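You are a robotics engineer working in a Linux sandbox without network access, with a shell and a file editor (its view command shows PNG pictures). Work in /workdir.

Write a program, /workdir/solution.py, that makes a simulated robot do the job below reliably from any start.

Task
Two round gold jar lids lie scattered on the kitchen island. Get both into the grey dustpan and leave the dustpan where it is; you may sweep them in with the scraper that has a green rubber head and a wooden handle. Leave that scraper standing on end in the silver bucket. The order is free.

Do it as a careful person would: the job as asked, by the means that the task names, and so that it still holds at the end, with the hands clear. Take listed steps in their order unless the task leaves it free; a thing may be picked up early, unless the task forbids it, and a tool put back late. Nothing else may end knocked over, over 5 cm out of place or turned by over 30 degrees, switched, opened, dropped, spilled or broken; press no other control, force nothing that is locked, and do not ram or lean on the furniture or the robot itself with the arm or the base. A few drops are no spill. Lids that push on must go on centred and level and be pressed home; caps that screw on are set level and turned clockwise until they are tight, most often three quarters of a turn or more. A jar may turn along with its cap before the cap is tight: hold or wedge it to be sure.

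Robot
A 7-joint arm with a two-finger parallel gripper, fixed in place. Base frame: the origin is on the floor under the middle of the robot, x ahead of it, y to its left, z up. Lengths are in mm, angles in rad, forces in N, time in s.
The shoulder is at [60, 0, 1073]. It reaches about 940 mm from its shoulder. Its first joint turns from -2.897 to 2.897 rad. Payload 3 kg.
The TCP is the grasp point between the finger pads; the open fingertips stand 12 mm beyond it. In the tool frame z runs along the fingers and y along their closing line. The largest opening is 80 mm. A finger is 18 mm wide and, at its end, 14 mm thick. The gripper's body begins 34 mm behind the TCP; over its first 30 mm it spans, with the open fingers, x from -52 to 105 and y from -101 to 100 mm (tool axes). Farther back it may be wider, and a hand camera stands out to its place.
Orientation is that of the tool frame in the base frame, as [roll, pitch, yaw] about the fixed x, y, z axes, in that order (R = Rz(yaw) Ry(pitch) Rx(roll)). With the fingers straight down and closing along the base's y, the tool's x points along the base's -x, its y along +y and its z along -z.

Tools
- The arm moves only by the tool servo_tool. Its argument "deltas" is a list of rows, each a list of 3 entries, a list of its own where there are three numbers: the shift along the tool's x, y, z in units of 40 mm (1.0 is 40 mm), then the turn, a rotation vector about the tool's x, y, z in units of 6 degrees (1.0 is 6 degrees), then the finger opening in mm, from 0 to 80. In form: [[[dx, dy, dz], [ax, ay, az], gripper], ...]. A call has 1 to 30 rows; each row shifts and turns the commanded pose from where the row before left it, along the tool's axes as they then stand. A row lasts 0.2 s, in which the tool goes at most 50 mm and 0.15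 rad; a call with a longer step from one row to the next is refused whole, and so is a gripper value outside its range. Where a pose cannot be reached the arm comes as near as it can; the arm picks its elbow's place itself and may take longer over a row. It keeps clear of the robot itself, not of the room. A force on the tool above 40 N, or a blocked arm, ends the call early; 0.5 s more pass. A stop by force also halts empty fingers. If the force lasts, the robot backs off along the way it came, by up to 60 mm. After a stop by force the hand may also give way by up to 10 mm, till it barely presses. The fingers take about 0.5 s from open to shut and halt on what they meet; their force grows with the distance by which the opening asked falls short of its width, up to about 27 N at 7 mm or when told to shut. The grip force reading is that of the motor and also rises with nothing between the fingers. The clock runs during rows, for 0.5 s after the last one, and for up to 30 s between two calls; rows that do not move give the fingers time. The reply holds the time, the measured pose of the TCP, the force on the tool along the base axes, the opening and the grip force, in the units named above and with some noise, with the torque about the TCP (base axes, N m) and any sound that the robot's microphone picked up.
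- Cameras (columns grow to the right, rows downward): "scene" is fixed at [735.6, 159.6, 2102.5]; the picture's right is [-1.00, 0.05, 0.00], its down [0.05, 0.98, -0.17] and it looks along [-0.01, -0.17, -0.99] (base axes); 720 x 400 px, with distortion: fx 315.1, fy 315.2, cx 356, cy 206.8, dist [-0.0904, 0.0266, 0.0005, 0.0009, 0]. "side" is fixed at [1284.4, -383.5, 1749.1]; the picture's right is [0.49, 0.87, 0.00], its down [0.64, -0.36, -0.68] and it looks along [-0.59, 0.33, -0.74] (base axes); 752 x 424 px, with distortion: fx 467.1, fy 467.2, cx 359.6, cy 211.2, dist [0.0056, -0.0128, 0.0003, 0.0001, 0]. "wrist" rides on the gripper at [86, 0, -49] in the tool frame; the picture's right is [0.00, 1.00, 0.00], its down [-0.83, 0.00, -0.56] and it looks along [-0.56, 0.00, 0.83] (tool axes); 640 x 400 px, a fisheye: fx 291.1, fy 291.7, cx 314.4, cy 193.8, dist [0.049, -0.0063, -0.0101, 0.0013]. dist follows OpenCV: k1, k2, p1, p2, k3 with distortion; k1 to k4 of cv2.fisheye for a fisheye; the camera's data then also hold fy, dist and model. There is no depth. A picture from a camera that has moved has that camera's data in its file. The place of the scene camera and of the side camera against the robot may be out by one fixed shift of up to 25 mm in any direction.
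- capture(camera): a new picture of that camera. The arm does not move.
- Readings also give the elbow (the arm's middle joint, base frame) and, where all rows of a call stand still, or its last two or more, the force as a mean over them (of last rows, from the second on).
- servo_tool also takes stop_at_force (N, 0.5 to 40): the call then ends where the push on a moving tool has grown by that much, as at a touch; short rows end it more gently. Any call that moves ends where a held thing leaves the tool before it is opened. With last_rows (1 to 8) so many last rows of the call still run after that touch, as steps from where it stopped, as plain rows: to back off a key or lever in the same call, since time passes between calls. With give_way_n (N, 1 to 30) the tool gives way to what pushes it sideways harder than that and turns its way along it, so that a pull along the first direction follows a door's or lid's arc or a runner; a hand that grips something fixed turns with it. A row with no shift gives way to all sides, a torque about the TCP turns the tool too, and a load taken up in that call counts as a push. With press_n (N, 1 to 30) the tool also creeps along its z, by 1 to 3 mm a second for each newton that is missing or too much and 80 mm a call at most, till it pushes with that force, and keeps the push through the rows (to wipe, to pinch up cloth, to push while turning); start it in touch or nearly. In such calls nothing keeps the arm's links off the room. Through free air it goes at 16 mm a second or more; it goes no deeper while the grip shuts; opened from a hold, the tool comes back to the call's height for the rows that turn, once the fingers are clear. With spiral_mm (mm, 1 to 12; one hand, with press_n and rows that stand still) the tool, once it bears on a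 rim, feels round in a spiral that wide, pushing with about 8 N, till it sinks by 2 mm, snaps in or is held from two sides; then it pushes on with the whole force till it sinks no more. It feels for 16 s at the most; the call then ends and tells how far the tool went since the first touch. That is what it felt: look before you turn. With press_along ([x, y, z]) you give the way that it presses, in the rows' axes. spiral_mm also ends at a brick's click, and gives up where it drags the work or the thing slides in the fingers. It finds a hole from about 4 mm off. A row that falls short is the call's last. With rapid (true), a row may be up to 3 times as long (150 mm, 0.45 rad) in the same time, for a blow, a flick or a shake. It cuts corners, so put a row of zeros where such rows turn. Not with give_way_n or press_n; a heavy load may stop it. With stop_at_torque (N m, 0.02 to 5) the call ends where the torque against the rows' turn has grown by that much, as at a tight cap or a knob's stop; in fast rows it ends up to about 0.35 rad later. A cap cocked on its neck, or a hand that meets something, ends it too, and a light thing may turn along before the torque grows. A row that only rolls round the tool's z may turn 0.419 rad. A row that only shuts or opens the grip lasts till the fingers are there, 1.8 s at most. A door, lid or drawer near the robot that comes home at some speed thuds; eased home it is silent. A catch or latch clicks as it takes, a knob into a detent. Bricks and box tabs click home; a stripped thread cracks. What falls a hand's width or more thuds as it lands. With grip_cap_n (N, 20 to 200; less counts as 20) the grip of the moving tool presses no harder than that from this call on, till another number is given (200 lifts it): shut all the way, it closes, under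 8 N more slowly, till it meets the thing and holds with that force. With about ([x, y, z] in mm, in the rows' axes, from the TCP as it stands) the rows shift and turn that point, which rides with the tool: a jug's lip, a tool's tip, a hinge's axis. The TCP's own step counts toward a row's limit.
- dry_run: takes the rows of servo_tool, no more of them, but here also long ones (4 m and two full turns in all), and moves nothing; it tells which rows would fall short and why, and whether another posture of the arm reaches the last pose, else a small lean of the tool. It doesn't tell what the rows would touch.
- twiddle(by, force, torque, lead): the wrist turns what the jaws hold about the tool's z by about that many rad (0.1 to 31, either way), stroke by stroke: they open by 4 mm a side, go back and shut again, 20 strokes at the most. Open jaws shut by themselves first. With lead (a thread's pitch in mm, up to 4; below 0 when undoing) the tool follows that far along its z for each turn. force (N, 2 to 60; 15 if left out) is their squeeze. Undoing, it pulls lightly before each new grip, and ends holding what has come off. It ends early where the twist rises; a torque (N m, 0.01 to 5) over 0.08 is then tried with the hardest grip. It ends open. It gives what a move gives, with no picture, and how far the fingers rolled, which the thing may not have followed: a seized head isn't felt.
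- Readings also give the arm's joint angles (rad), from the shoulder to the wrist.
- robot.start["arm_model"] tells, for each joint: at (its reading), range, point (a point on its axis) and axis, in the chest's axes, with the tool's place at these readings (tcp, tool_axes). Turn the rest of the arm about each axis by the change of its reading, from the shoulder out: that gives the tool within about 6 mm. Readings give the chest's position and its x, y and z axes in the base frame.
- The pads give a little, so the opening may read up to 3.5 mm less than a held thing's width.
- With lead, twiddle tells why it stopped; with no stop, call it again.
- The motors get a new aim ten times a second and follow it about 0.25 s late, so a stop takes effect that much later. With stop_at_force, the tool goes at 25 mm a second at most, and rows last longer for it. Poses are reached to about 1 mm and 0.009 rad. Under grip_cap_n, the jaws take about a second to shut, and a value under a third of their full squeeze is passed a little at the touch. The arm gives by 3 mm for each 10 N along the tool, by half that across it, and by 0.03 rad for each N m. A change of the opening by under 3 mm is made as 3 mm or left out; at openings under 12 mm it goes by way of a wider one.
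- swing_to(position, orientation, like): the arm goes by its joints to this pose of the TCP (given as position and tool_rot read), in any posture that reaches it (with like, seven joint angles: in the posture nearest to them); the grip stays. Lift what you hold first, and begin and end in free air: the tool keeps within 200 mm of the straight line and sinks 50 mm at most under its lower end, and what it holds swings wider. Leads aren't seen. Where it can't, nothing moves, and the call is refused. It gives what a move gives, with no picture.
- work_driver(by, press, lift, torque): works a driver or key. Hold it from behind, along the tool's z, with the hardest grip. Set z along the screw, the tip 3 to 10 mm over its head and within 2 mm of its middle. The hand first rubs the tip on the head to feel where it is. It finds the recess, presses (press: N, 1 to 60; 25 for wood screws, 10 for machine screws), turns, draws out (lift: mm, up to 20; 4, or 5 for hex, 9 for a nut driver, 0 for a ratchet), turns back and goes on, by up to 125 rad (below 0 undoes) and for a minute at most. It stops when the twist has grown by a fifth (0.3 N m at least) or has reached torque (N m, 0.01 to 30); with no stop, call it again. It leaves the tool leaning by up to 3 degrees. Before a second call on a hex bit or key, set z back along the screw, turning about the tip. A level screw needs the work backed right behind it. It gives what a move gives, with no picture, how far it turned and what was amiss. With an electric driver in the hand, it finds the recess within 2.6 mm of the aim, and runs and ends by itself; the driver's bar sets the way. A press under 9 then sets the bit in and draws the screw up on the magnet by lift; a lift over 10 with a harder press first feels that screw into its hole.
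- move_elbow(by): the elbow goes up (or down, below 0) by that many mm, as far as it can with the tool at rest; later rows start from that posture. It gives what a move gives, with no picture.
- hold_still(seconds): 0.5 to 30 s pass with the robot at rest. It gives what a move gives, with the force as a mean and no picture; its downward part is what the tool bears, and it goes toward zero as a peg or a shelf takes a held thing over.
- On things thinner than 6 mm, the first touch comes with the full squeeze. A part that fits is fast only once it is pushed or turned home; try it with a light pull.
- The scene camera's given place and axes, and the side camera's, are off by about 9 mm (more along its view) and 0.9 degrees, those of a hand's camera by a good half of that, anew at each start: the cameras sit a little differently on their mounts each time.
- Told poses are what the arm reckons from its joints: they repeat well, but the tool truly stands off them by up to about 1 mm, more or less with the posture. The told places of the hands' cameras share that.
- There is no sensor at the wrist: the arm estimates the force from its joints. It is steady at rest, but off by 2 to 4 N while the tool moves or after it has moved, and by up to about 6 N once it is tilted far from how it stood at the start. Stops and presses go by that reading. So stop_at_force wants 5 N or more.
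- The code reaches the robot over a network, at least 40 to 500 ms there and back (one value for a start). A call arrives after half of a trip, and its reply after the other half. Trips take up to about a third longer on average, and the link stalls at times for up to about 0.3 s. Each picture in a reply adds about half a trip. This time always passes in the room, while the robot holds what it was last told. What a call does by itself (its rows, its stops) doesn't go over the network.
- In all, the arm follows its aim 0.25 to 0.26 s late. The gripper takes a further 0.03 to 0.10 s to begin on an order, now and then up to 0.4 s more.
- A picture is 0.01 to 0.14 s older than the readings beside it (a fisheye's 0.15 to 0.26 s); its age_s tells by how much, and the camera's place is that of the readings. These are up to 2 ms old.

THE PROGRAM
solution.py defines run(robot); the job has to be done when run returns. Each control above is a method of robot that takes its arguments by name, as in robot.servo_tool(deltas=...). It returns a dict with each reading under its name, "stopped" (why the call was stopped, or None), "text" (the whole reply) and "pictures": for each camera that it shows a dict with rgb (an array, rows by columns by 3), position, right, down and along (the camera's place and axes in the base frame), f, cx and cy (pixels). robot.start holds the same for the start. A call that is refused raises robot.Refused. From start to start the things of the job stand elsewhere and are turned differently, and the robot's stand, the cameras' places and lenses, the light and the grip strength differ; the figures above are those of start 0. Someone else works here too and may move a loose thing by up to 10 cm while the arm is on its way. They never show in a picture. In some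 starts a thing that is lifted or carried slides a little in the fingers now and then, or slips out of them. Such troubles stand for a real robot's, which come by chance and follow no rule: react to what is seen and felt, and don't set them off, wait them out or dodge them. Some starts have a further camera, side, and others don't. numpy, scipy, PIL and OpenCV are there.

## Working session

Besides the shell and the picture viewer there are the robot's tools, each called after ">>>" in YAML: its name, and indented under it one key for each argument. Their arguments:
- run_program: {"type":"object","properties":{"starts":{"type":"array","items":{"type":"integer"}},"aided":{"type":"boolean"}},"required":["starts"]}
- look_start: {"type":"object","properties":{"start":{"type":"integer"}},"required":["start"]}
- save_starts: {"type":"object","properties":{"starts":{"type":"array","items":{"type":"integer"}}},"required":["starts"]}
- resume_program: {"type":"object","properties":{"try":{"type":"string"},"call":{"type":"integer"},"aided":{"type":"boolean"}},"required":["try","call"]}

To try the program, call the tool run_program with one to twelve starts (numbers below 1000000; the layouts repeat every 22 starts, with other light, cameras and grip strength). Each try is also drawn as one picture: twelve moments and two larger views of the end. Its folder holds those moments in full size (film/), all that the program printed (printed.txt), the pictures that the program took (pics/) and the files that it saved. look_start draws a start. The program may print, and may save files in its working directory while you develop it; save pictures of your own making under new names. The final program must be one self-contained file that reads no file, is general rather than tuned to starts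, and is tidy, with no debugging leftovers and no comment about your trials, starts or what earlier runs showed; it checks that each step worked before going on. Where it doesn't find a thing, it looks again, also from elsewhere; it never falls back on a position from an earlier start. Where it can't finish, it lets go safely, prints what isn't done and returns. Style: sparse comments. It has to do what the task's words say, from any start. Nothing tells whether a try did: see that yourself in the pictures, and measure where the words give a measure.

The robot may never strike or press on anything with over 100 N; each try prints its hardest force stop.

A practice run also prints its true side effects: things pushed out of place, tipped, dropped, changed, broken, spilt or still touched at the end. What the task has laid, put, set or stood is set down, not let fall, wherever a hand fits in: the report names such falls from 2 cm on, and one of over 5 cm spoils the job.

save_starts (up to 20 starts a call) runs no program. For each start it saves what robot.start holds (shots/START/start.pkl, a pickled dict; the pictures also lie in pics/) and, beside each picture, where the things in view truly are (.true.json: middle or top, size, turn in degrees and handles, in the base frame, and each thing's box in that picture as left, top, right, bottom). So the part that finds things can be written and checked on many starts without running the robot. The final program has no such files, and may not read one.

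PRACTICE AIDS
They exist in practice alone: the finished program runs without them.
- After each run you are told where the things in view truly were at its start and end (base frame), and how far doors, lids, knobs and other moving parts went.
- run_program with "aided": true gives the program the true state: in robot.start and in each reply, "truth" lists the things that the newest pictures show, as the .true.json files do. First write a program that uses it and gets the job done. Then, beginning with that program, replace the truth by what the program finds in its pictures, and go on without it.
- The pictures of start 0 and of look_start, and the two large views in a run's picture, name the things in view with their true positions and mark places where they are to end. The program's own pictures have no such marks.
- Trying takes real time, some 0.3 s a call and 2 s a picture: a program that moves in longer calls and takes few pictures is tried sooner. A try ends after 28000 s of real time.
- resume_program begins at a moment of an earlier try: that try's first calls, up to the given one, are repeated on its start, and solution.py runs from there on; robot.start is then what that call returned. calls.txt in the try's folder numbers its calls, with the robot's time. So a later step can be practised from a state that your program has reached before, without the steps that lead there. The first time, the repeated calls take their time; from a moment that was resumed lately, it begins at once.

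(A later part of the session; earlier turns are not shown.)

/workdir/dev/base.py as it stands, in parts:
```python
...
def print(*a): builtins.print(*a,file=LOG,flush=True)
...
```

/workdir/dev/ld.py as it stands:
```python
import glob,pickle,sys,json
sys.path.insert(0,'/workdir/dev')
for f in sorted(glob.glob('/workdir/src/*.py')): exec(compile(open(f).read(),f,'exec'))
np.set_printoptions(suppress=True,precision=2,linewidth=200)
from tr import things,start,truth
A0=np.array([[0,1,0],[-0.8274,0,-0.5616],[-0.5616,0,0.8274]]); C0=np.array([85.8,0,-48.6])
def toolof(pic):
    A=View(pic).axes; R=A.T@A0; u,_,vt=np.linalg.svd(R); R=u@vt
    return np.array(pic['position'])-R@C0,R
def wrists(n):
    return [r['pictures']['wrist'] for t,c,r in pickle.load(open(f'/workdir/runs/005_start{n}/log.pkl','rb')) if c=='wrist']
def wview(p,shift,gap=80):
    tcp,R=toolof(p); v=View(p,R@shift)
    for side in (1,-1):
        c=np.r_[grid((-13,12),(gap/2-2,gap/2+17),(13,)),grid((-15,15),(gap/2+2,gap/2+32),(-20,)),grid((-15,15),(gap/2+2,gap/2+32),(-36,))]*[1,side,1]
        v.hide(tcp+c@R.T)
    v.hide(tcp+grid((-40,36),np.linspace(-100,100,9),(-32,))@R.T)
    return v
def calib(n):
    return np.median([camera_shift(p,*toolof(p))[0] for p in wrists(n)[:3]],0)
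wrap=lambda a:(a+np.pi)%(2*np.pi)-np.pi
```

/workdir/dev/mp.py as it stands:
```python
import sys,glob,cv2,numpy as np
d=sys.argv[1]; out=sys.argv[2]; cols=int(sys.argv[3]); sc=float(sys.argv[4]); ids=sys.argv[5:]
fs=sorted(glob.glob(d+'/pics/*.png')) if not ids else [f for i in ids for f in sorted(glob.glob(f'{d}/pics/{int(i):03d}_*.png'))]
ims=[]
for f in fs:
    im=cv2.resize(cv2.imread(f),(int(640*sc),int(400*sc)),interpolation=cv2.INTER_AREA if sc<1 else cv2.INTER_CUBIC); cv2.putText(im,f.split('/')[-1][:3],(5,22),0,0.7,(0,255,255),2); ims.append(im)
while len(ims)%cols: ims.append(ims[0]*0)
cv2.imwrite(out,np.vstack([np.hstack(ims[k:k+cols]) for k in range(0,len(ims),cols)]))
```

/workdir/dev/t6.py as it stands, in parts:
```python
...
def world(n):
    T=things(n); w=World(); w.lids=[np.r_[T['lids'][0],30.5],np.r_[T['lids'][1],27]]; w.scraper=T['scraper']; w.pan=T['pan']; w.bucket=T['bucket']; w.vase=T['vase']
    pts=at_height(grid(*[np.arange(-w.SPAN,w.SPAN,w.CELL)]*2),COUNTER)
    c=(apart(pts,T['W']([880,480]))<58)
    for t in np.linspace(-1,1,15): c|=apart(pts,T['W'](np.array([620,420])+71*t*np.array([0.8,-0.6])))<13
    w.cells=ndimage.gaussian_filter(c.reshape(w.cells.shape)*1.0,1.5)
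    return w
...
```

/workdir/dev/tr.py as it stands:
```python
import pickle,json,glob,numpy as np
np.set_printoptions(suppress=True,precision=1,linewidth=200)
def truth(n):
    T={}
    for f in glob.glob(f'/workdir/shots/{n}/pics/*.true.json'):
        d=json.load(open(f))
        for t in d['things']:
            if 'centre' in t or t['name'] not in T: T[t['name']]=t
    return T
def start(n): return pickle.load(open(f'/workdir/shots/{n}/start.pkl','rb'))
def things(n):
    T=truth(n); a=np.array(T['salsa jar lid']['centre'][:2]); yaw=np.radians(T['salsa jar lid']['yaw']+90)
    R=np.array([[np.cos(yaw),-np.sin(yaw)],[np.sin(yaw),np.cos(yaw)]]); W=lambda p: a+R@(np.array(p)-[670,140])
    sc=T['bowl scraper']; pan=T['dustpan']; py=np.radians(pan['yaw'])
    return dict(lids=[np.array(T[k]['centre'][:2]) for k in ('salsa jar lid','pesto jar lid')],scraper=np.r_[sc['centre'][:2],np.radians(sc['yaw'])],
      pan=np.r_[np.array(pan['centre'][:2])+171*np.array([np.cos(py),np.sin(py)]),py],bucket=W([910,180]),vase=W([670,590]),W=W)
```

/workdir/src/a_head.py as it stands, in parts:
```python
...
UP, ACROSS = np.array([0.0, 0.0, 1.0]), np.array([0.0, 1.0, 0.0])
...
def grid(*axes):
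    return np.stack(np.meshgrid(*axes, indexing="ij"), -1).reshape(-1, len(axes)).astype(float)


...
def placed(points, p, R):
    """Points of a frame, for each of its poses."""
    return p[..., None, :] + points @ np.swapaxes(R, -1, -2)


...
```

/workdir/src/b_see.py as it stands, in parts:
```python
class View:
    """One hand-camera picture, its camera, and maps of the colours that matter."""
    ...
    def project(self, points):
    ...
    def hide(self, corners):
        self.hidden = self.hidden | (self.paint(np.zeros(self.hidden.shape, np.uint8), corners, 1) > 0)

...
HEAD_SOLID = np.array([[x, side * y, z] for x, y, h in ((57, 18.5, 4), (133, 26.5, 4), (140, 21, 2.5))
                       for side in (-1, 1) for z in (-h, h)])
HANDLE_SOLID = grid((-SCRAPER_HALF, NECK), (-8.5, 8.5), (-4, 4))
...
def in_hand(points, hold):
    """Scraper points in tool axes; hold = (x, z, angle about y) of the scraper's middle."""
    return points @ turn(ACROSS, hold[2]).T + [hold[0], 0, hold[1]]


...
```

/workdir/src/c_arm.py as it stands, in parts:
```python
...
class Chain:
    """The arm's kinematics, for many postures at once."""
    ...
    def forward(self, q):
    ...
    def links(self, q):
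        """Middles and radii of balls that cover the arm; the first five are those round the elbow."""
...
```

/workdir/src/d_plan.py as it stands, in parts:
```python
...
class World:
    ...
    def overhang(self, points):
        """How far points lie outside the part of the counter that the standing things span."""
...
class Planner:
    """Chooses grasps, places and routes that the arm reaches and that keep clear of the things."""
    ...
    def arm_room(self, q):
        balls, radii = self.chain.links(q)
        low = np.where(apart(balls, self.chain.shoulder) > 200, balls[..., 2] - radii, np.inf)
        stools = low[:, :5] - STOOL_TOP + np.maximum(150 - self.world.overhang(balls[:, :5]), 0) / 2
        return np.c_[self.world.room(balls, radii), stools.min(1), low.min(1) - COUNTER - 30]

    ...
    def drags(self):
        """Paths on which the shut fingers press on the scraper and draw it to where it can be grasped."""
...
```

View /workdir/runs/007_start0/film.png

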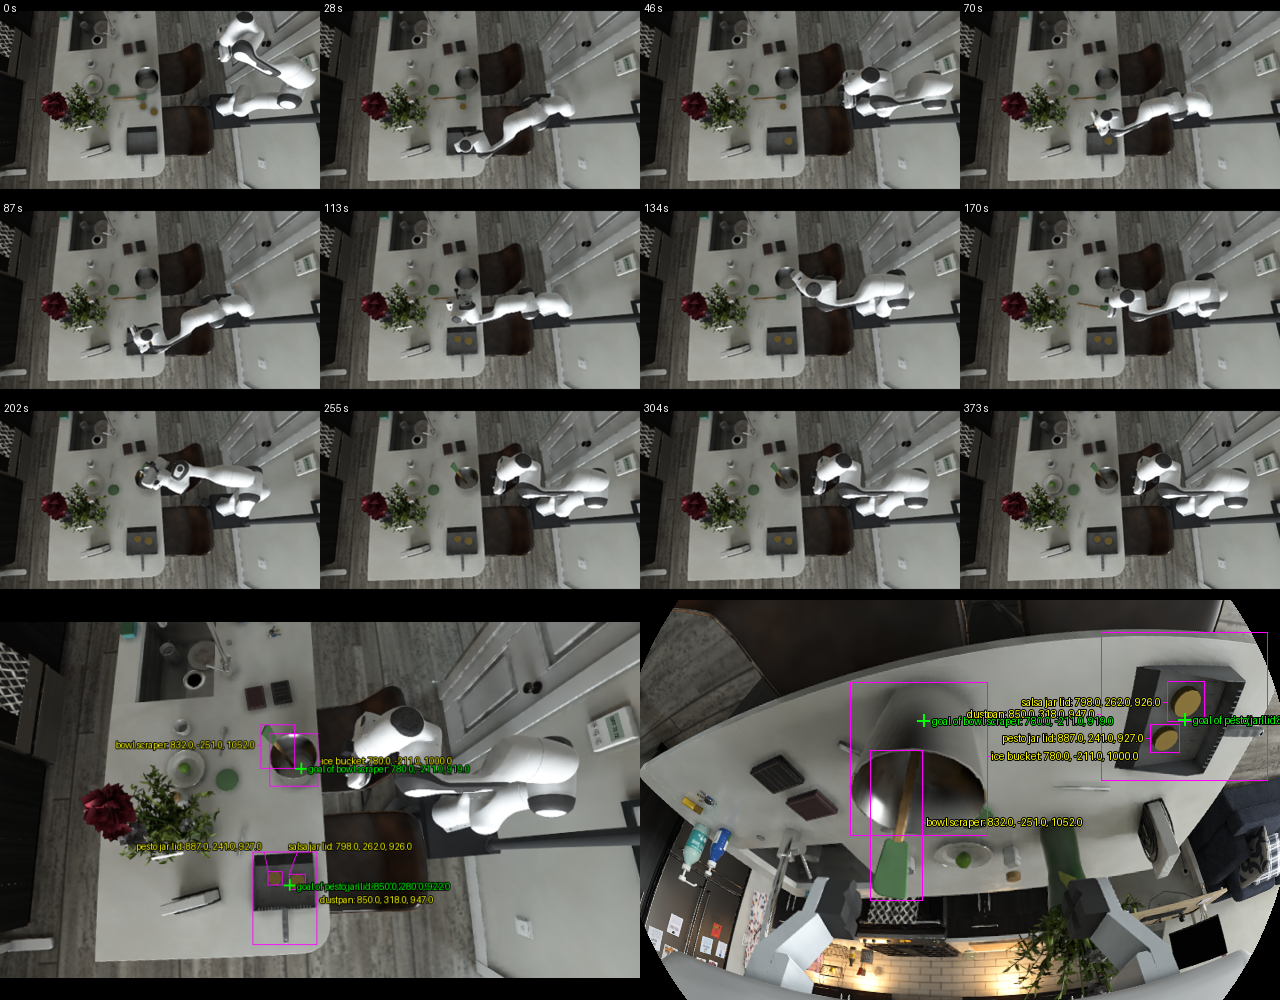

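```bash
cd /workdir; cut -c1-230 runs/007_start0/log.txt | grep -v "swing" | grep -n "" | sed -n 1,175p | grep -v "capture\|find_vase\|camera_shift" | cut -c1-200
```

```text
2:== survey []
5:    find_pan [array([845.23, 144.36,   4.7 ]), 0.75]
6:    find_bucket [array([ 456.39, -197.29]), 0.3]
8:    find_scraper [array([ 938.96, -101.89,    3.13]), 0.52]
9:    find_lids [[array([736.26,  28.33,  28.4 ]), 0.84], [array([825.3 , -21.43,  24.6 ]), 0.81]]
12:    find_pan [array([843.21, 146.41,   4.72]), 0.82]
13:    find_bucket [array([ 776.57, -210.57]), 0.58]
15:    find_scraper [array([ 935.58, -100.64,    3.14]), 0.76]
16:    find_lids [[array([737.7 ,  29.62,  29.15]), 0.9], [array([826.66, -20.52,  25.59]), 0.86]]
17:    find_standing [array([ 698.51, -154.17, 1102.16]), 0.01]
18:   world {'lids': [array([737.7 ,  29.62,  29.15]), array([826.66, -20.52,  25.59])], 'scraper': array([ 935.58, -100.64,    3.14]), 'head': None, 'pan': array([843.21, 146.41,   4.72]), 'bucket': 
19:== move_lid [array([737.7 ,  29.62,  29.15])]
20:    best {'cost': np.float64(4.5), 'yaw': np.float64(1.57), 'tilt': np.float64(0.0)} [737.7   29.62 931.5 ]
23:    find_lids [[array([829.62, -22.16,  26.77]), 1.0], [array([740.31,  27.87,  29.94]), 0.97]]
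24:  #8 servo 2 {} t 13.9 p [740.0, 27.0, 967.0] F [0.3, 1.4, 1.9] gap 80.0 q [ 0.02  0.5   0.02  1.63 -0.01  1.01 -1.52]  
25:  #9 servo 8 {'stop_at_force': 6} t 16.1 p [739.8, 28.4, 931.7] F [-0.2, 1.0, 1.1] gap 80.0 q [ 0.02  0.55  0.02  1.66 -0.02  0.94 -1.52]  
26:  #10 servo 3 {} t 17.6 p [739.8, 28.4, 931.9] F [1.3, 0.7, 1.4] gap 60.5 q [ 0.02  0.55  0.02  1.66 -0.02  0.94 -1.52]  
27:  #11 servo 4 {} t 19.0 p [740.8, 27.6, 966.0] F [0.1, 1.2, 0.8] gap 60.5 q [ 0.02  0.51  0.03  1.63 -0.02  1.01 -1.52]  
28:    best {'cost': np.float64(1.68), 'yaw': np.float64(8.25)} [798.77 261.24 934.5 ]
30:    find_pan [array([856.68, 144.18,   4.76]), 0.36]
31:  #14 servo 27 {'stop_at_force': 6} t 28.1 p [798.9, 260.5, 966.4] F [-1.8, -0.5, 1.1] gap 60.5 q [ 0.3   0.94  0.07  0.89 -0.06  1.31 -1.6 ]  
32:  #15 servo 26 {'stop_at_force': 5} t 33.4 p [798.8, 260.2, 935.6] F [0.6, 0.5, 2.7] gap 60.5 q [ 0.3   0.96  0.07  0.94 -0.06  1.25 -1.6 ] STOP stopped in row 23: the force on the tool changed by 
33:  #16 servo 1 {} t 34.2 p [799.0, 260.3, 936.6] F [0.9, 0.1, 1.1] gap 60.5 q [ 0.3   0.96  0.07  0.94 -0.06  1.25 -1.6 ]  
34:  #17 servo 3 {} t 36.0 p [799.0, 260.3, 936.6] F [0.9, 0.1, 1.1] gap 74.5 q [ 0.3   0.96  0.07  0.94 -0.06  1.25 -1.6 ]  
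35:  #18 servo 8 {} t 38.3 p [798.0, 261.3, 1011.9] F [-0.8, 0.0, 1.5] gap 74.5 q [ 0.3   0.94  0.08  0.78 -0.07  1.43 -1.61]  
36:  #19 servo 3 {} t 39.5 p [798.1, 262.0, 1011.8] F [-0.1, -0.7, 1.5] gap 80.0 q [ 0.31  0.94  0.08  0.78 -0.07  1.43 -1.61]  
37:== survey []
40:    find_pan [array([846.03, 145.4 ,   4.72]), 0.75]
41:    find_bucket [array([446.34,  72.04]), 0.31]
43:    find_scraper [array([ 938.71, -101.65,    3.14]), 0.51]
44:    find_lids [[array([801.21, 264.61,  29.93]), 0.75], [array([824.87, -21.44,  24.81]), 0.81]]
46:    find_pan [array([843.68, 146.86,   4.72]), 0.82]
47:    find_bucket [array([ 777.1 , -210.44]), 0.56]
49:    find_scraper [array([ 936.25, -100.27,    3.14]), 0.76]
50:    find_lids [[array([801.49, 267.74,  30.72]), 0.8], [array([827.05, -20.14,  25.62]), 0.86]]
51:    find_standing [array([ 715.58, -131.67, 1112.22]), 0.0]
52:   world {'lids': [array([827.05, -20.14,  25.62]), array([801.49, 267.74,  30.72])], 'scraper': array([ 936.25, -100.27,    3.14]), 'head': None, 'pan': array([843.68, 146.86,   4.72]), 'bucket': 
53:== move_lid [array([827.05, -20.14,  25.62])]
54:    best {'cost': np.float64(8.08), 'yaw': np.float64(1.83), 'tilt': np.float64(-0.4)} [826.24 -17.13 933.67]
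56:    find_lids [[array([831.18, -21.03,  26.56]), 0.98]]
57:  #31 servo 2 {} t 58.9 p [829.5, -19.0, 969.0] F [-0.2, -0.2, 2.3] gap 80.0 q [ 0.04  0.78  0.02  1.22 -0.46  1.11 -1.57]  
58:  #32 servo 8 {'stop_at_force': 6} t 61.1 p [830.0, -17.1, 932.9] F [-0.5, -0.6, 2.7] gap 80.0 q [ 0.04  0.82  0.02  1.24 -0.47  1.05 -1.55]  
59:  #33 servo 3 {} t 62.5 p [829.8, -18.2, 933.2] F [-0.5, -0.1, 2.6] gap 52.9 q [ 0.04  0.81  0.02  1.24 -0.47  1.05 -1.55]  
60:  #34 servo 4 {} t 64.0 p [831.0, -17.2, 968.3] F [-1.7, 0.0, 0.3] gap 52.9 q [ 0.04  0.79  0.03  1.19 -0.45  1.13 -1.58]  
61:    best {'cost': np.float64(3.95), 'yaw': np.float64(9.82)} [884.45 240.83 936.67]
63:    find_pan [array([853.36, 151.57,   4.67]), 0.29]
64:  #39 servo 24 {'stop_at_force': 6} t 75.9 p [884.5, 240.6, 968.6] F [-1.0, -1.8, 0.2] gap 52.9 q [ 0.25  0.98  0.04  0.94  0.02  0.83 -3.29]  
65:  #40 servo 26 {'stop_at_force': 5} t 81.5 p [883.8, 239.8, 937.5] F [-1.0, -1.1, 1.5] gap 52.9 q [ 0.25  1.01  0.05  0.96  0.01  0.77 -3.29] STOP stopped in row 25: the force on the tool changed b
66:  #41 servo 1 {} t 82.4 p [883.8, 239.9, 938.2] F [-0.7, -0.7, 1.5] gap 52.9 q [ 0.25  1.01  0.05  0.96  0.01  0.77 -3.29]  
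67:  #42 servo 3 {} t 83.8 p [883.8, 240.0, 938.2] F [-1.2, -0.2, 2.1] gap 66.9 q [ 0.25  1.01  0.05  0.96  0.01  0.78 -3.28]  
68:  #43 servo 8 {} t 86.1 p [885.4, 240.2, 1013.3] F [-1.6, -0.8, 0.7] gap 66.9 q [ 0.24  0.96  0.06  0.86 -0.    0.92 -3.27]  
69:  #44 servo 3 {} t 87.3 p [885.5, 240.5, 1013.8] F [-1.2, -0.4, 0.9] gap 79.9 q [ 0.24  0.96  0.07  0.87  0.    0.92 -3.27]  
70:== survey []
72:    find_pan [array([846.7 , 145.4 ,   4.72]), 0.74]
73:    find_bucket [array([446.34,  69.42]), 0.32]
75:    find_scraper [array([ 938.45, -101.86,    3.14]), 0.52]
76:    find_lids [[array([801.16, 264.19,  30.  ]), 0.76], [array([889.65, 242.33,  25.64]), 0.55]]
78:    find_pan [array([842.79, 146.5 ,   4.72]), 0.81]
79:    find_bucket [array([ 777.15, -210.6 ]), 0.56]
81:    find_scraper [array([ 935.5 , -100.69,    3.14]), 0.76]
82:    find_lids [[array([799.95, 266.96,  30.33]), 0.8], [array([888.91, 244.81,  26.2 ]), 0.79]]
83:    find_standing [array([ 696.23, -144.84, 1134.93]), 0.0]
84:   world {'lids': [array([799.95, 266.96,  30.33]), array([888.91, 244.81,  26.2 ])], 'scraper': array([ 935.5 , -100.69,    3.14]), 'head': None, 'pan': array([842.79, 146.5 ,   4.72]), 'bucket': 
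85:    best {'cost': np.float64(10.64), 'along': np.float64(80.0)} [815.41  17.16 990.18]
86:== drag [{'cost': np.float64(10.64), 'along': np.float64(80.0)}]
88:    find_scraper [array([ 941.98, -100.9 ,    3.14]), 0.96]
89:  #58 servo 3 {} t 112.7 p [846.0, -99.1, 990.4] F [-2.3, -0.5, 3.2] gap 0.0 q [ 0.06  1.03 -0.01  0.79 -0.8   1.46 -1.47]  
90:  #59 servo 9 {'stop_at_force': 6} t 114.6 p [850.9, -99.0, 967.6] F [-1.1, -0.7, 1.2] gap 0.0 q [ 0.06  1.1  -0.02  0.73 -0.8   1.45 -1.47] STOP stopped in row 7: the arm was blocked; the commande
91:  #60 servo 5 {'stop_at_force': 10} t 115.5 p [851.6, -98.7, 970.4] F [-2.0, 0.1, 2.6] gap 0.0 q [ 0.06  1.09 -0.02  0.74 -0.8   1.45 -1.46] STOP stopped in row 2: the arm was blocked (upper arm on
92:!! Failed in drag the hand was held up on its way
93:== let_go []
94:  #61 servo 3 {'stop_at_force': 10} t 117.2 p [851.6, -99.0, 994.6] F [-2.6, -0.4, 0.4] gap 0.0 q [ 0.07  1.08 -0.02  0.7  -0.79  1.48 -1.5 ]  
95:  #62 servo 3 {} t 118.8 p [851.6, -99.0, 994.6] F [-2.4, -0.4, 0.3] gap 80.0 q [ 0.07  1.08 -0.02  0.7  -0.79  1.48 -1.5 ]  
96:== survey []
98:    find_pan [array([843.98, 144.63,   4.7 ]), 0.75]
99:    find_bucket [array([ 452.33, -152.42]), 0.31]
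101:    find_scraper [array([ 938.31, -101.34,    3.14]), 0.52]
102:    find_lids [[array([800.61, 264.38,  30.04]), 0.75], [array([887.86, 242.11,  24.58]), 0.59]]
104:    find_pan [array([843.57, 146.89,   4.72]), 0.82]
105:    find_bucket [array([ 777.75, -210.94]), 0.58]
107:    find_scraper [array([ 935.93, -100.25,    3.14]), 0.76]
108:    find_lids [[array([800.83, 267.38,  30.64]), 0.81], [array([890.22, 245.33,  26.63]), 0.79]]
109:    find_standing [array([ 736.91, -127.25, 1097.57]), 0.03]
110:   world {'lids': [array([800.83, 267.38,  30.64]), array([890.22, 245.33,  26.63])], 'scraper': array([ 935.93, -100.25,    3.14]), 'head': None, 'pan': array([843.57, 146.89,   4.72]), 'bucket':
111:    best {'cost': np.float64(9.49), 'along': np.float64(80.0)} [824.47  17.73 988.82]
112:== drag [{'cost': np.float64(9.49), 'along': np.float64(80.0)}]
114:    find_scraper [array([ 941.7 , -101.18,    3.14]), 0.93]
115:  #76 servo 3 {} t 141.7 p [855.6, -98.6, 989.0] F [-2.4, -1.6, 1.7] gap 0.0 q [ 0.04  0.9  -0.02  1.04 -0.84  1.21 -1.4 ]  
116:  #77 servo 9 {'stop_at_force': 6} t 144.1 p [861.0, -97.9, 945.5] F [-2.8, 0.1, 3.3] gap 0.0 q [ 0.05  0.98 -0.03  1.   -0.85  1.18 -1.37]  
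117:  #78 servo 10 {'stop_at_force': 5} t 146.5 p [861.3, -98.5, 939.0] F [-1.7, -0.5, 3.6] gap 0.0 q [ 0.05  0.99 -0.03  1.   -0.85  1.18 -1.36] STOP stopped in row 9: the force on the tool changed b
118:  #79 servo 1 {} t 147.3 p [861.4, -98.4, 938.9] F [-1.4, -0.4, 5.6] gap 0.0 q [ 0.05  0.99 -0.03  1.   -0.85  1.17 -1.36]  
119:  #80 servo 20 {'stop_at_force': 25} t 152.8 p [830.4, 18.6, 938.6] F [-2.5, -2.9, 6.9] gap 0.0 q [ 0.2   0.91 -0.01  1.13 -0.84  1.26 -1.22]  
120:  #81 servo 6 {} t 154.6 p [831.0, 18.3, 988.2] F [-1.6, -1.2, 1.7] gap 0.0 q [ 0.2   0.85 -0.01  1.11 -0.83  1.32 -1.27]  
121:  #82 servo 3 {} t 156.2 p [830.9, 18.2, 988.0] F [-1.7, -1.1, 2.0] gap 79.9 q [ 0.2   0.85 -0.01  1.11 -0.83  1.32 -1.27]  
122:== survey []
124:    find_pan [array([846.02, 145.8 ,   4.72]), 0.75]
125:    find_bucket [array([459.91,  76.91]), 0.31]
127:    find_scraper [array([908.23, -31.06,   2.92]), 0.61]
128:    find_lids [[array([800.92, 264.09,  29.82]), 0.76], [array([889.47, 242.73,  25.91]), 0.57]]
130:    find_pan [array([843.31, 147.14,   4.72]), 0.82]
131:    find_bucket [array([ 778.22, -210.53]), 0.57]
133:    find_scraper [array([906.38, -29.07,   2.91]), 0.73]
134:    find_lids [[array([800.81, 267.37,  30.53]), 0.81], [array([890.81, 245.55,  26.37]), 0.79]]
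135:    find_standing [array([ 712.16, -135.12, 1110.44]), 0.01]
136:   world {'lids': [array([800.81, 267.37,  30.53]), array([890.81, 245.55,  26.37])], 'scraper': array([906.38, -29.07,   2.91]), 'head': None, 'pan': array([843.31, 147.14,   4.72]), 'bucket': ar
137:    best {'cost': np.float64(1.44), 'along': np.float64(100.0), 'flip': np.float64(3.14), 'tilt': np.float64(0.35)} [806.26  -5.98 930.02]
138:== stand_in_bucket [{'cost': np.float64(1.44), 'along': np.float64(100.0), 'flip': np.float64(3.14), 'tilt': np.float64(0.35)}]
140:    find_scraper [array([907.77, -29.33,   2.92]), 0.93]
141:  #93 servo 2 {} t 174.5 p [807.4, -5.7, 966.1] F [-0.7, -2.3, 0.8] gap 79.9 q [ 0.01  0.56 -0.01  1.66 -0.12  0.58  0.31]  
142:  #94 servo 7 {'stop_at_force': 6} t 176.5 p [807.6, -6.7, 935.4] F [-1.2, -1.5, 1.8] gap 79.9 q [ 0.01  0.61 -0.02  1.66 -0.13  0.53  0.31]  
143:  #95 servo 8 {'stop_at_force': 5} t 178.7 p [807.8, -6.7, 929.8] F [-0.2, -1.2, 2.1] gap 79.8 q [ 0.01  0.62 -0.02  1.66 -0.13  0.52  0.31] STOP stopped in row 8: the force on the tool changed by
144:  #96 servo 1 {} t 179.5 p [807.8, -6.6, 931.9] F [-1.6, -1.0, 2.2] gap 79.9 q [ 0.01  0.61 -0.02  1.66 -0.13  0.53  0.31]  
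145:  #97 servo 3 {} t 181.0 p [807.8, -6.6, 931.7] F [-1.3, -0.9, 2.6] gap 48.0 q [ 0.01  0.62 -0.02  1.66 -0.13  0.53  0.31]  
146:    held_as [-92.07  46.7    0.35]
147:  #98 servo 8 {} t 183.2 p [807.7, -6.7, 994.8] F [-0.4, -2.0, 0.8] gap 48.0 q [ 0.01  0.53 -0.01  1.63 -0.11  0.65  0.3 ]  
149:    find_held [array([-104.25,   32.65,    0.19]), 9396.73]
150:    best {'cost': np.float64(0.2)} [ 887.56 -264.03 1234.14]
152:    find_held [array([-108.64,   25.96,    0.13]), 8933.17]
153:    find_bucket [array([ 778.19, -210.49]), -0.0]
154:    best {'cost': np.float64(0.28)} [ 877.91 -282.46 1236.35]
156:    find_held [array([-107.64,   26.15,    0.13]), 9224.55]
157:    find_bucket [array([ 778.19, -210.49]), -0.0]
158:    best {'cost': np.float64(0.28)} [ 877.61 -282.25 1235.49]
159:  #106 servo 1 {} t 197.4 p [775.0, -208.3, 1370.1] F [-5.1, -4.7, 1.2] gap 48.0 q [-0.22  0.16 -0.1   1.55 -1.58  0.3  -1.51]  
160:  #107 servo 19 {'stop_at_force': 6} t 201.8 p [774.5, -208.5, 1277.8] F [-3.1, -4.4, 4.8] gap 48.0 q [-0.2   0.18 -0.11  1.67 -1.96  0.34 -1.09]  
161:  #108 servo 19 {'stop_at_force': 6} t 206.3 p [774.7, -208.9, 1188.1] F [-3.8, -2.8, 4.6] gap 48.0 q [-0.27  0.24 -0.    1.77 -2.24  0.45 -0.79]  
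162:  #109 servo 21 {'stop_at_force': 6} t 211.1 p [856.4, -268.0, 1173.0] F [-3.9, -3.4, 3.4] gap 48.0 q [-0.47  0.57  0.16  1.36 -1.1   0.34 -2.01]  
163:  #110 servo 29 {'stop_at_force': 5} t 215.6 p [850.0, -263.5, 1153.2] F [-1.0, -3.4, 2.2] gap 48.0 q [-0.44  0.56  0.12  1.41 -1.17  0.3  -1.91] STOP stopped in row 19: the force on the tool chan
164:  #111 servo 1 {} t 216.4 p [850.2, -263.5, 1153.7] F [-1.1, -2.7, 2.7] gap 48.0 q [-0.44  0.55  0.12  1.41 -1.17  0.3  -1.91]  
165:  #112 servo 3 {} t 217.9 p [851.2, -263.2, 1154.1] F [-1.7, -2.6, 4.1] gap 80.0 q [-0.44  0.56  0.12  1.4  -1.17  0.3  -1.92]  
166:  #113 servo 9 {} t 220.3 p [877.1, -284.2, 1235.3] F [-2.0, -2.2, 2.2] gap 80.0 q [-0.5   0.65  0.27  1.12 -0.91  0.48 -2.27]  
167:== survey []
169:    find_pan [array([846.91, 145.26,   4.72]), 0.76]
170:    find_bucket [array([447.5 ,  70.57]), 0.3]
172:    find_scraper [array([-100.,    0.,    0.]), -inf]
173:    find_lids [[array([801.48, 264.16,  29.97]), 0.76], [array([889.33, 242.37,  25.09]), 0.57]]
175:    find_pan [array([843.21, 146.59,   4.71]), 0.81]
```

```bash
cd /workdir; grep "blocked" runs/007_start0/log.txt | cut -c1-700; grep -n "#11[4-9]\|#12[0-4]" -A6 runs/007_start0/log.txt | grep -v "^--" | cut -c1-330 | head -40; sed -n 56,62p runs/007_start0/calls.txt | cut -c1-300; ls runs/007_start0 runs/007_start0/pics | head -60; grep "#5[5-7] " runs/007_start0/log.txt | cut -c1-250
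```

```text
  #59 servo 9 {'stop_at_force': 6} t 114.6 p [850.9, -99.0, 967.6] F [-1.1, -0.7, 1.2] gap 0.0 q [ 0.06  1.1  -0.02  0.73 -0.8   1.45 -1.47] STOP stopped in row 7: the arm was blocked; the commanded pose is now the measured one 
  #60 servo 5 {'stop_at_force': 10} t 115.5 p [851.6, -98.7, 970.4] F [-2.0, 0.1, 2.6] gap 0.0 q [ 0.06  1.09 -0.02  0.74 -0.8   1.45 -1.46] STOP stopped in row 2: the arm was blocked (upper arm on something outside); the commanded pose is now the measured one 
215:  #114 swing 0  t 222.2 p [782.1, -251.2, 1404.7] F [-2.8, -3.9, 2.6] gap 80.0 q [-0.34  0.26  0.04  1.3  -0.52  0.61 -2.55]  
216:  #115 swing 0  t 224.7 p [637.1, -143.6, 1366.2] F [-1.4, -2.2, 1.1] gap 80.0 q [-0.25 -0.14  0.07  1.66 -0.26  1.11 -1.27]  
217:  #116 swing 0  t 227.2 p [439.1, -24.7, 1300.1] F [0.9, -0.6, 1.7] gap 80.0 q [-0.07 -0.55  0.    2.03  0.    1.61 -0.01]  
218:  #117 capture [('salsa', [798.0, 262.0, 926.0], -158.0, 0), ('dustp', [850.0, 318.0, 947.0], -90.0, 0), ('pesto', [887.0, 241.0, 927.0], -82.0, 0), ('bowl ', [832.0, -251.0, 1052.0], -35.0, 70), ('ice b', [780.0, -211.0, 919.0], -180.0, None)]
219-    find_pan [array([846.91, 145.26,   4.72]), 0.76]
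220-    find_bucket [array([447.5 ,  70.57]), 0.3]
221-    find_vase [array([0., 0.]), -inf]
222-    find_scraper [array([-100.,    0.,    0.]), -inf]
223-    find_lids [[array([801.48, 264.16,  29.97]), 0.76], [array([889.33, 242.37,  25.09]), 0.57]]
224:  #118 swing 0  t 231.0 p [597.2, -118.0, 1290.1] F [-0.8, 0.2, 1.2] gap 80.0 q [-0.19 -0.2  -0.02  1.83 -0.01  1.22 -0.  ]  
225:  #119 capture [('salsa', [798.0, 262.0, 926.0], -158.0, 0), ('dustp', [850.0, 318.0, 947.0], -90.0, 0), ('pesto', [887.0, 241.0, 927.0], -82.0, 0), ('bowl ', [832.0, -251.0, 1052.0], -35.0, 70), ('ice b', [780.0, -211.0, 919.0], -180.0, None), ('ice b', [780.0, -211.0, 1000.0], -180.0, 0)]
226-    find_pan [array([843.21, 146.59,   4.71]), 0.81]
227-    find_bucket [array([ 778.35, -210.49]), 0.56]
228-    find_vase [array([1190.2,   29.8]), 0.64]
229-    find_scraper [array([1101.9 , -388.56,    5.75]), 0.31]
230-    find_lids [[array([801.06, 267.47,  30.77]), 0.8], [array([889.85, 245.19,  26.53]), 0.78]]
231-    find_standing [array([ 742.61, -299.  , 1100.58]), 0.0]
235:  #120 servo 3 {} t 236.2 p [597.2, -117.9, 1290.0] F [-0.7, 0.0, 1.2] gap 80.0 q [-0.19 -0.2  -0.02  1.83 -0.01  1.22 -0.  ]  
236-== survey []
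237:  #121 swing 0  t 238.8 p [440.1, -25.3, 1300.1] F [0.0, 0.0, 1.5] gap 80.0 q [-0.07 -0.55  0.    2.03 -0.    1.61  0.  ]  
238:  #122 capture [('salsa', [798.0, 262.0, 926.0], -158.0, 0), ('dustp', [850.0, 318.0, 947.0], -90.0, 0), ('pesto', [887.0, 241.0, 927.0], -82.0, 0), ('bowl ', [832.0, -251.0, 1052.0], -35.0, 70), ('ice b', [780.0, -211.0, 919.0], -180.0, None)]
239-    find_pan [array([847.01, 145.1 ,   4.72]), 0.74]
240-    find_bucket [array([ 459.17, -156.53]), 0.32]
241-    find_vase [array([0., 0.]), -inf]
242-    find_scraper [array([-100.,    0.,    0.]), -inf]
243-    find_lids [[array([801.95, 264.52,  30.06]), 0.76], [array([889.51, 242.63,  25.16]), 0.6]]
244:  #123 swing 0  t 242.7 p [596.7, -117.5, 1289.8] F [-1.1, -0.3, 1.6] gap 80.0 q [-0.19 -0.21 -0.02  1.83 -0.01  1.22  0.01]  
245:  #124 capture [('salsa', [798.0, 262.0, 926.0], -158.0, 0), ('dustp', [850.0, 318.0, 947.0], -90.0, 0), ('pesto', [887.0, 241.0, 927.0], -82.0, 0), ('bowl ', [832.0, -251.0, 1052.0], -35.0, 70), ('ice b', [780.0, -211.0, 919.0], -180.0, None), ('ice b', [780.0, -211.0, 1000.0], -180.0, 0)]
246-    find_pan [array([842.75, 146.65,   4.71]), 0.81]
247-    find_bucket [array([ 778.44, -210.8 ]), 0.55]
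248-    find_vase [array([1187.17,   28.44]), 0.62]
249-    find_scraper [array([1099.78, -387.77,    5.74]), 0.31]
250-    find_lids [[array([800.87, 267.56,  30.66]), 0.8], [array([889.34, 245.26,  26.28]), 0.8]]
251-    find_standing [array([ 721.88, -288.64, 1101.97]), 0.0]
56 110.2 s swing_to
57 110.7 s capture
58 112.7 s servo_tool
59 114.6 s servo_tool
60 115.5 s servo_tool
61 117.2 s servo_tool
62 118.8 s servo_tool
runs/007_start0:
calls.txt
film
film.png
log.txt
looks.pkl
pics
printed.txt
solution.py

runs/007_start0/pics:
000_scene.json
000_scene.png
000_side.json
000_side.png
000_wrist.json
000_wrist.png
002_wrist.json
002_wrist.png
005_wrist.json
005_wrist.png
009_wrist.json
009_wrist.png
016_wrist.json
016_wrist.png
031_wrist.json
031_wrist.png
033_wrist.json
033_wrist.png
038_wrist.json
038_wrist.png
049_wrist.json
049_wrist.png
064_wrist.json
064_wrist.png
066_wrist.json
066_wrist.png
074_wrist.json
074_wrist.png
087_wrist.json
087_wrist.png
089_wrist.json
089_wrist.png
096_wrist.json
096_wrist.png
111_wrist.json
111_wrist.png
113_wrist.json
113_wrist.png
117_wrist.json
117_wrist.png
125_wrist.json
125_wrist.png
130_wrist.json
130_wrist.png
132_wrist.json
132_wrist.png
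147_wrist.json
147_wrist.png
149_wrist.json
  #55 swing 0  t 108.8 p [794.7, -86.1, 1194.8] F [-2.1, 0.5, 3.3] gap 79.9 q [ 0.1   0.73  0.    0.83 -0.83  1.68 -1.64]  
  #56 swing 0  t 110.2 p [846.0, -98.9, 990.8] F [-1.2, -1.5, 2.6] gap 79.9 q [ 0.07  1.04 -0.02  0.78 -0.81  1.46 -1.47]  
  #57 capture [('salsa', [798.0, 262.0, 926.0], -158.0, 0), ('dustp', [850.0, 318.0, 947.0], -90.0, 0), ('pesto', [887.0, 241.0, 927.0], -82.0, 0), ('bowl ', [940.0, -101.0, 919.0], 180.0, 0), ('ice b', [780.0, -210.0, 919.0], 180.0, None), ('ice b',
```

```bash
cd /workdir/dev; python - <<'E'
from t6 import *
w=world(0); w.lids=[]; ch=Chain(start(0)); P=Planner(ch,w)
q=np.array([[0.07,1.04,-0.02,0.78,-0.81,1.46,-1.47],[0.06,1.1,-0.02,0.73,-0.8,1.45,-1.47],[0.06,1.15,-0.02,0.72,-0.8,1.42,-1.47],[0.05,0.99,-0.03,1.,-0.85,1.18,-1.36],[0.25,1.01,0.05,0.96,0.01,0.77,-3.29]])
b,r=ch.links(q); print(b[:,:5].round()); print(P.arm_room(q).round()); print(ch.forward(q)[2][1].round())
print(w.overhang(b[:,:5]))
E
grep -n "elbow" ../runs/007_start0/printed.txt | head -2; cat ../runs/007_start0/pics/096_wrist.json | head -c 600; ls ../runs/007_start0/film
```

```text
[[[ 266.   14. 1194.]
  [ 370.   75. 1161.]
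  [ 377.  -35. 1163.]
  [ 436.   25. 1231.]
  [ 494.   28. 1216.]]

 [[ 273.   13. 1182.]
  [ 376.   72. 1142.]
  [ 381.  -38. 1144.]
  [ 442.   22. 1211.]
  [ 500.   24. 1196.]]

 [[ 279.   13. 1171.]
  [ 379.   72. 1126.]
  [ 384.  -37. 1128.]
  [ 448.   22. 1193.]
  [ 505.   25. 1175.]]

 [[ 260.   10. 1205.]
  [ 367.   68. 1176.]
  [ 371.  -42. 1179.]
  [ 443.   17. 1235.]
  [ 498.   18. 1210.]]

 [[ 257.   50. 1201.]
  [ 346.  134. 1174.]
  [ 376.   28. 1169.]
  [ 431.   98. 1230.]
  [ 484.  114. 1207.]]]
[[438. 122.  75.  92. 127.  14.  87.]
 [438.  98.  72.  88. 108.  -5.  63.]
 [438.  71.  78. 100.  80. -21.  29.]
 [438.  77.  75. 115.  90.  29.  36.]
 [438. 267. 252. 163.  87.  22.  69.]]
[[  60.   -0. 1073.]
 [  60.   -0. 1073.]
 [ 341.   17. 1216.]
 [ 378.   17. 1143.]
 [ 770.   37. 1124.]
 [ 770.   37. 1124.]
 [ 854.  -29. 1035.]]
[[447.  345.9 334.5 277.7 219.8]
 [439.9 340.3 330.  271.9 214.1]
 [434.8 337.3 326.8 266.1 209. ]
 [452.9 348.6 340.1 270.9 216.2]
 [458.1 373.1 338.5 286.  233.9]]
{"position": [860.1, -122.2, 1084.6], "right": [-0.9847, -0.1744, 0.0019], "down": [-0.1711, 0.964, -0.2034], "along": [0.0336, -0.2005, -0.9791], "f": 291.1, "cx": 314.4, "cy": 193.8, "fy": 291.7, "dist": [0.049, -0.0063, -0.0101, 0.0013], "model": "fisheye", "age_s": 0.233}00_0s.png
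01_28s.png
02_46s.png
03_70s.png
04_87s.png
05_113s.png
06_134s.png
07_170s.png
08_202s.png
09_255s.png
10_304s.png
11_373s.png
```

```bash
cd /workdir; python dev/mp.py runs/007_start0 pics/m.png 3 0.66 117 125 130 132 147 149
```

```text
(no output)
```

View /workdir/pics/m.png

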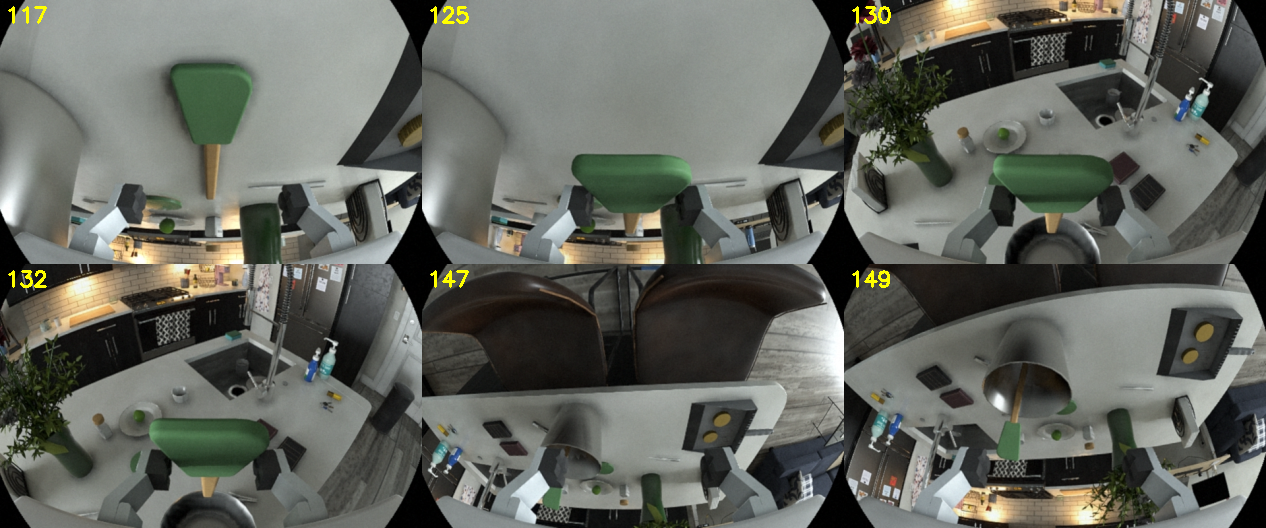

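```bash
cd /workdir/dev; cat > lk.py <<'E'
from ld import *
import os
def looks(run):
    d=f'/workdir/runs/{run}'; L=pickle.load(open(d+'/looks.pkl','rb')); fs=sorted(glob.glob(d+'/pics/*_wrist.png'))[1:]
    for l,f in zip(L,fs):
        l['pic']['rgb']=cv2.imread(f)[...,::-1]; l['id']=os.path.basename(f)[:3]
        t=l['truth']; t=t.get('things') if isinstance(t,dict) else t
        l['T']={}
        for x in t or []:
            if 'centre' in x: l['T'][x['name']]=x
    return L
def view(l,hide_load=True):
    v=View(l['pic'],l['R']@l['shift'])
    finger = np.r_[grid((-12, 11), (-1, 17), (13,)), grid((-14, 14), (2, 32), (-20, -36))] + l['gap'] / 2 * ACROSS
    parts = [finger, finger * [1, -1, 1], grid((-40, 36), np.linspace(-100, 100, 9), (-32,))]
    for part in parts + ([l['load']] if hide_load and l['load'] is not None else []): v.hide(placed(part, l['p'], l['R']))
    return v
def true_hold(l):
    t=l['T']['bowl scraper']; x,y,z=(np.array(t['centre'])-l['p'])@l['R']
    return np.array([x,z,np.arctan2(z-8,-x)]),y,t['tilt']
E
python - <<'E'
from lk import *
for l in looks('007_start0'):
    if l['load'] is not None and l['gap']<50 : print(l['id'],l['gap'],true_hold(l),l['T']['bowl scraper'],l['shift'])
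E
grep -n "#10[0-6] " ../runs/007_start0/log.txt | cut -c1-200
```

```text
125 48.0 (array([-93.5,  47.7,   0.4]), np.float64(-1.1010149834609482), 0) {'name': 'bowl scraper', 'centre': [909.0, -31.0, 982.0], 'size': [280.0, 53.0, 9.0], 'yaw': 167.0, 'tilt': 0, 'foot_top_z': [977.0, 988.0]} [ 4.8 -3.7 -5.4]
130 48.0 (array([-93.6,  48. ,   0.4]), np.float64(-0.4336069325958806), 99) {'name': 'bowl scraper', 'centre': [801.0, -220.0, 1268.0], 'size': [280.0, 53.0, 9.0], 'yaw': 157.0, 'tilt': 99, 'foot_top_z': [1129.0, 1407.0]} [ 4.8 -3.7 -5.4]
132 48.0 (array([-93.1,  47.9,   0.4]), np.float64(-0.19895586423105469), 103) {'name': 'bowl scraper', 'centre': [804.0, -228.0, 1273.0], 'size': [280.0, 53.0, 9.0], 'yaw': 146.0, 'tilt': 103, 'foot_top_z': [1135.0, 1410.0]} [ 4.8 -3.7 -5.4]
194:  #100 swing 0  t 186.6 p [721.2, -10.5, 1125.2] F [-1.3, -1.4, 2.1] gap 48.0 q [ 0.02  0.14 -0.02  1.86 -0.13  0.81  0.32]  
195:  #101 swing 0  t 189.0 p [780.5, -143.6, 1265.9] F [-2.7, -2.7, 1.8] gap 48.0 q [-0.1   0.16 -0.09  1.71 -0.7   0.44 -0.76]  
196:  #102 swing 0  t 191.9 p [774.4, -207.7, 1369.0] F [-4.1, -3.1, 2.2] gap 48.0 q [-0.31  0.17 -0.07  1.57 -1.28  0.07 -1.84]  
197:  #103 capture [('salsa', [798.0, 262.0, 926.0], -158.0, 0), ('dustp', [850.0, 318.0, 947.0], -90.0, 0), ('pesto', [887.0, 241.0, 927.0], -82.0, 0), ('bowl ', [801.0, -220.0, 1268.0], 157.0, 99), 
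201:  #104 swing 0  t 195.1 p [774.8, -207.5, 1371.4] F [-3.6, -4.8, 2.2] gap 48.0 q [-0.22  0.15 -0.1   1.55 -1.56  0.3  -1.52]  
202:  #105 capture [('salsa', [798.0, 262.0, 926.0], -158.0, 0), ('dustp', [850.0, 318.0, 947.0], -90.0, 0), ('pesto', [887.0, 241.0, 927.0], -82.0, 0), ('bowl ', [804.0, -228.0, 1273.0], 146.0, 103),
206:  #106 servo 1 {} t 197.4 p [775.0, -208.3, 1370.1] F [-5.1, -4.7, 1.2] gap 48.0 q [-0.22  0.16 -0.1   1.55 -1.58  0.3  -1.51]  
```

```bash
cd /workdir/dev; python - <<'E'
from lk import *
ims=[]
for l in looks('007_start0'):
    if l['id'] in('125','130'):
        v=view(l,False); im=np.ascontiguousarray(l['pic']['rgb'][...,::-1]); im=cv2.resize(im,None,fx=2,fy=2,interpolation=cv2.INTER_CUBIC)
        for hold,col in (((-93.3,47.8,0.355),(0,0,255)),((-104.25,32.65,0.19),(255,0,0))):
            for s in (HEAD_SOLID,HANDLE_SOLID):
                h=cv2.convexHull(np.int32(2*v.project(l['p']+in_hand(s,np.array(hold))@l['R'].T)+0.5)); cv2.polylines(im,[h],True,col,1)
        c,_=cv2.findContours(np.uint8(cv2.resize(v.hidden*1.0,None,fx=2,fy=2)>0.5),cv2.RETR_LIST,cv2.CHAIN_APPROX_NONE); cv2.drawContours(im,c,-1,(0,255,255),1)
        g=cv2.resize(np.uint8(255*np.dstack([v.wood*0,v.green,v.wood])),None,fx=2,fy=2)
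        ims.append(np.hstack([im[420:800,360:940],g[420:800,360:940]]))
cv2.imwrite('../pics/m.png',np.vstack(ims))
E
```

```text
(no output)
```

View /workdir/pics/m.png

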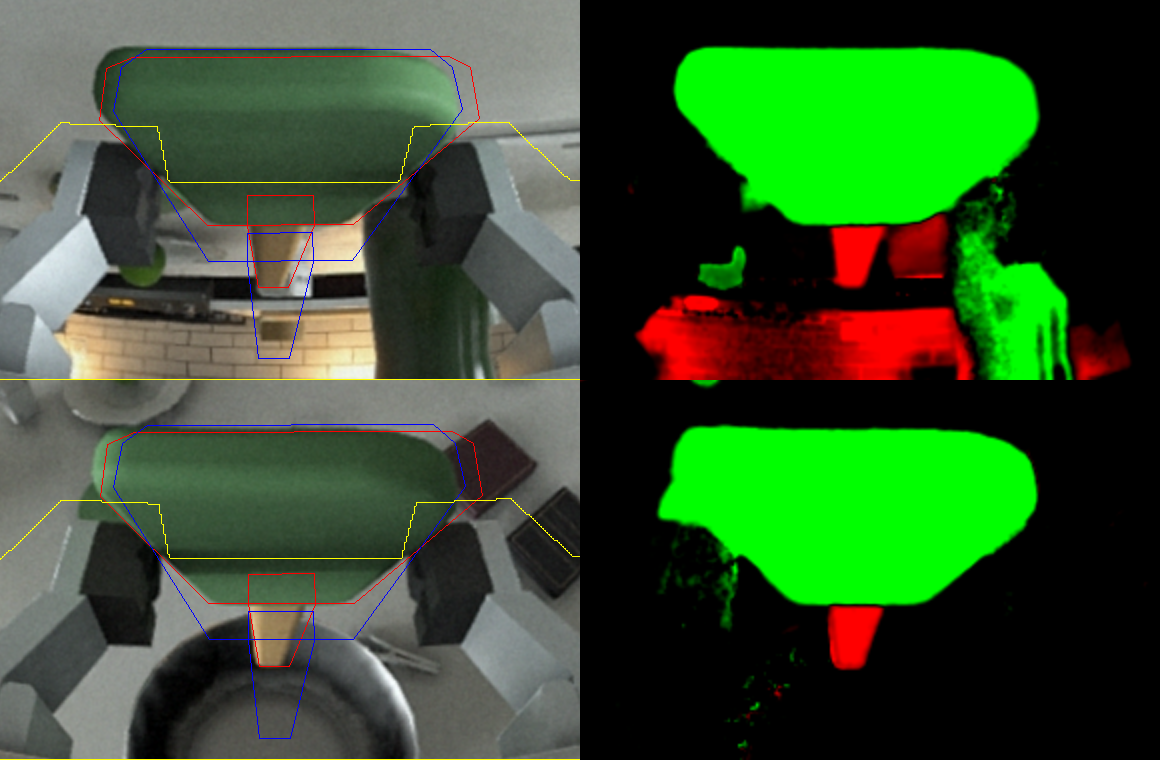

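```bash
cd /workdir; grep "world\|find_vase" runs/007_start0/log.txt | head -14 | sed 's/.*\(.bucket.*\)/\1/' | cut -c1-200; cd dev; python - <<'E'
from t6 import *
w=world(0); w.lids=[]; ch=Chain(start(0)); P=Planner(ch,w)
w.scraper=np.array([935.5,-100.69,3.14]); w.bucket=np.array([777.15,-210.6])
N=P.drags()
for k in np.argsort(N.cost)[:3]:
    print(N.cost[k],N.path[k].round()[[0,1,3]].tolist(),N.q[k,1],P.arm_room(N.q[k]).round().min(0))
E
```

```text
    find_vase [array([ 814.7 , -134.63]), 0.14]
    find_vase [array([1189.5 ,   28.46]), 0.65]
'bucket': array([ 776.57, -210.57]), 'vase': array([1189.5 ,   28.46])}
    find_vase [array([ 842.78, -122.35]), 0.14]
    find_vase [array([1187.35,   27.19]), 0.64]
'bucket': array([ 777.1 , -210.44]), 'vase': array([1187.35,   27.19])}
    find_vase [array([ 810.61, -131.  ]), 0.13]
    find_vase [array([1187.31,   28.64]), 0.62]
'bucket': array([ 777.15, -210.6 ]), 'vase': array([1187.31,   28.64])}
    find_vase [array([ 810.91, -130.2 ]), 0.13]
    find_vase [array([1187.84,   28.78]), 0.67]
'bucket': array([ 777.75, -210.94]), 'vase': array([1187.84,   28.78])}
    find_vase [array([796.48,   4.8 ]), 0.1]
    find_vase [array([1188.61,   29.5 ]), 0.64]
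12.055651293463397 [[846.0, -99.0, 990.0], [846.0, -99.0, 940.0], [786.0, 5.0, 940.0]] [ 0.1  1.1 -0.   0.8 -0.8  1.4 -1.4] [438.  77.  73.  91.  84.   1.  37.]
12.78427476562537 [[846.0, -99.0, 990.0], [846.0, -99.0, 940.0], [762.0, -14.0, 940.0]] [ 0.1  1.1 -0.   0.8 -0.8  1.4 -1.4] [438.  77.  73.  91.  85.   1.  37.]
13.682702202972157 [[846.0, -99.0, 990.0], [846.0, -99.0, 940.0], [771.0, 31.0, 940.0]] [ 0.1  1.1 -0.   0.8 -0.8  1.4 -1.4] [438.  77.  73.  91.  72.   1.  37.]
```

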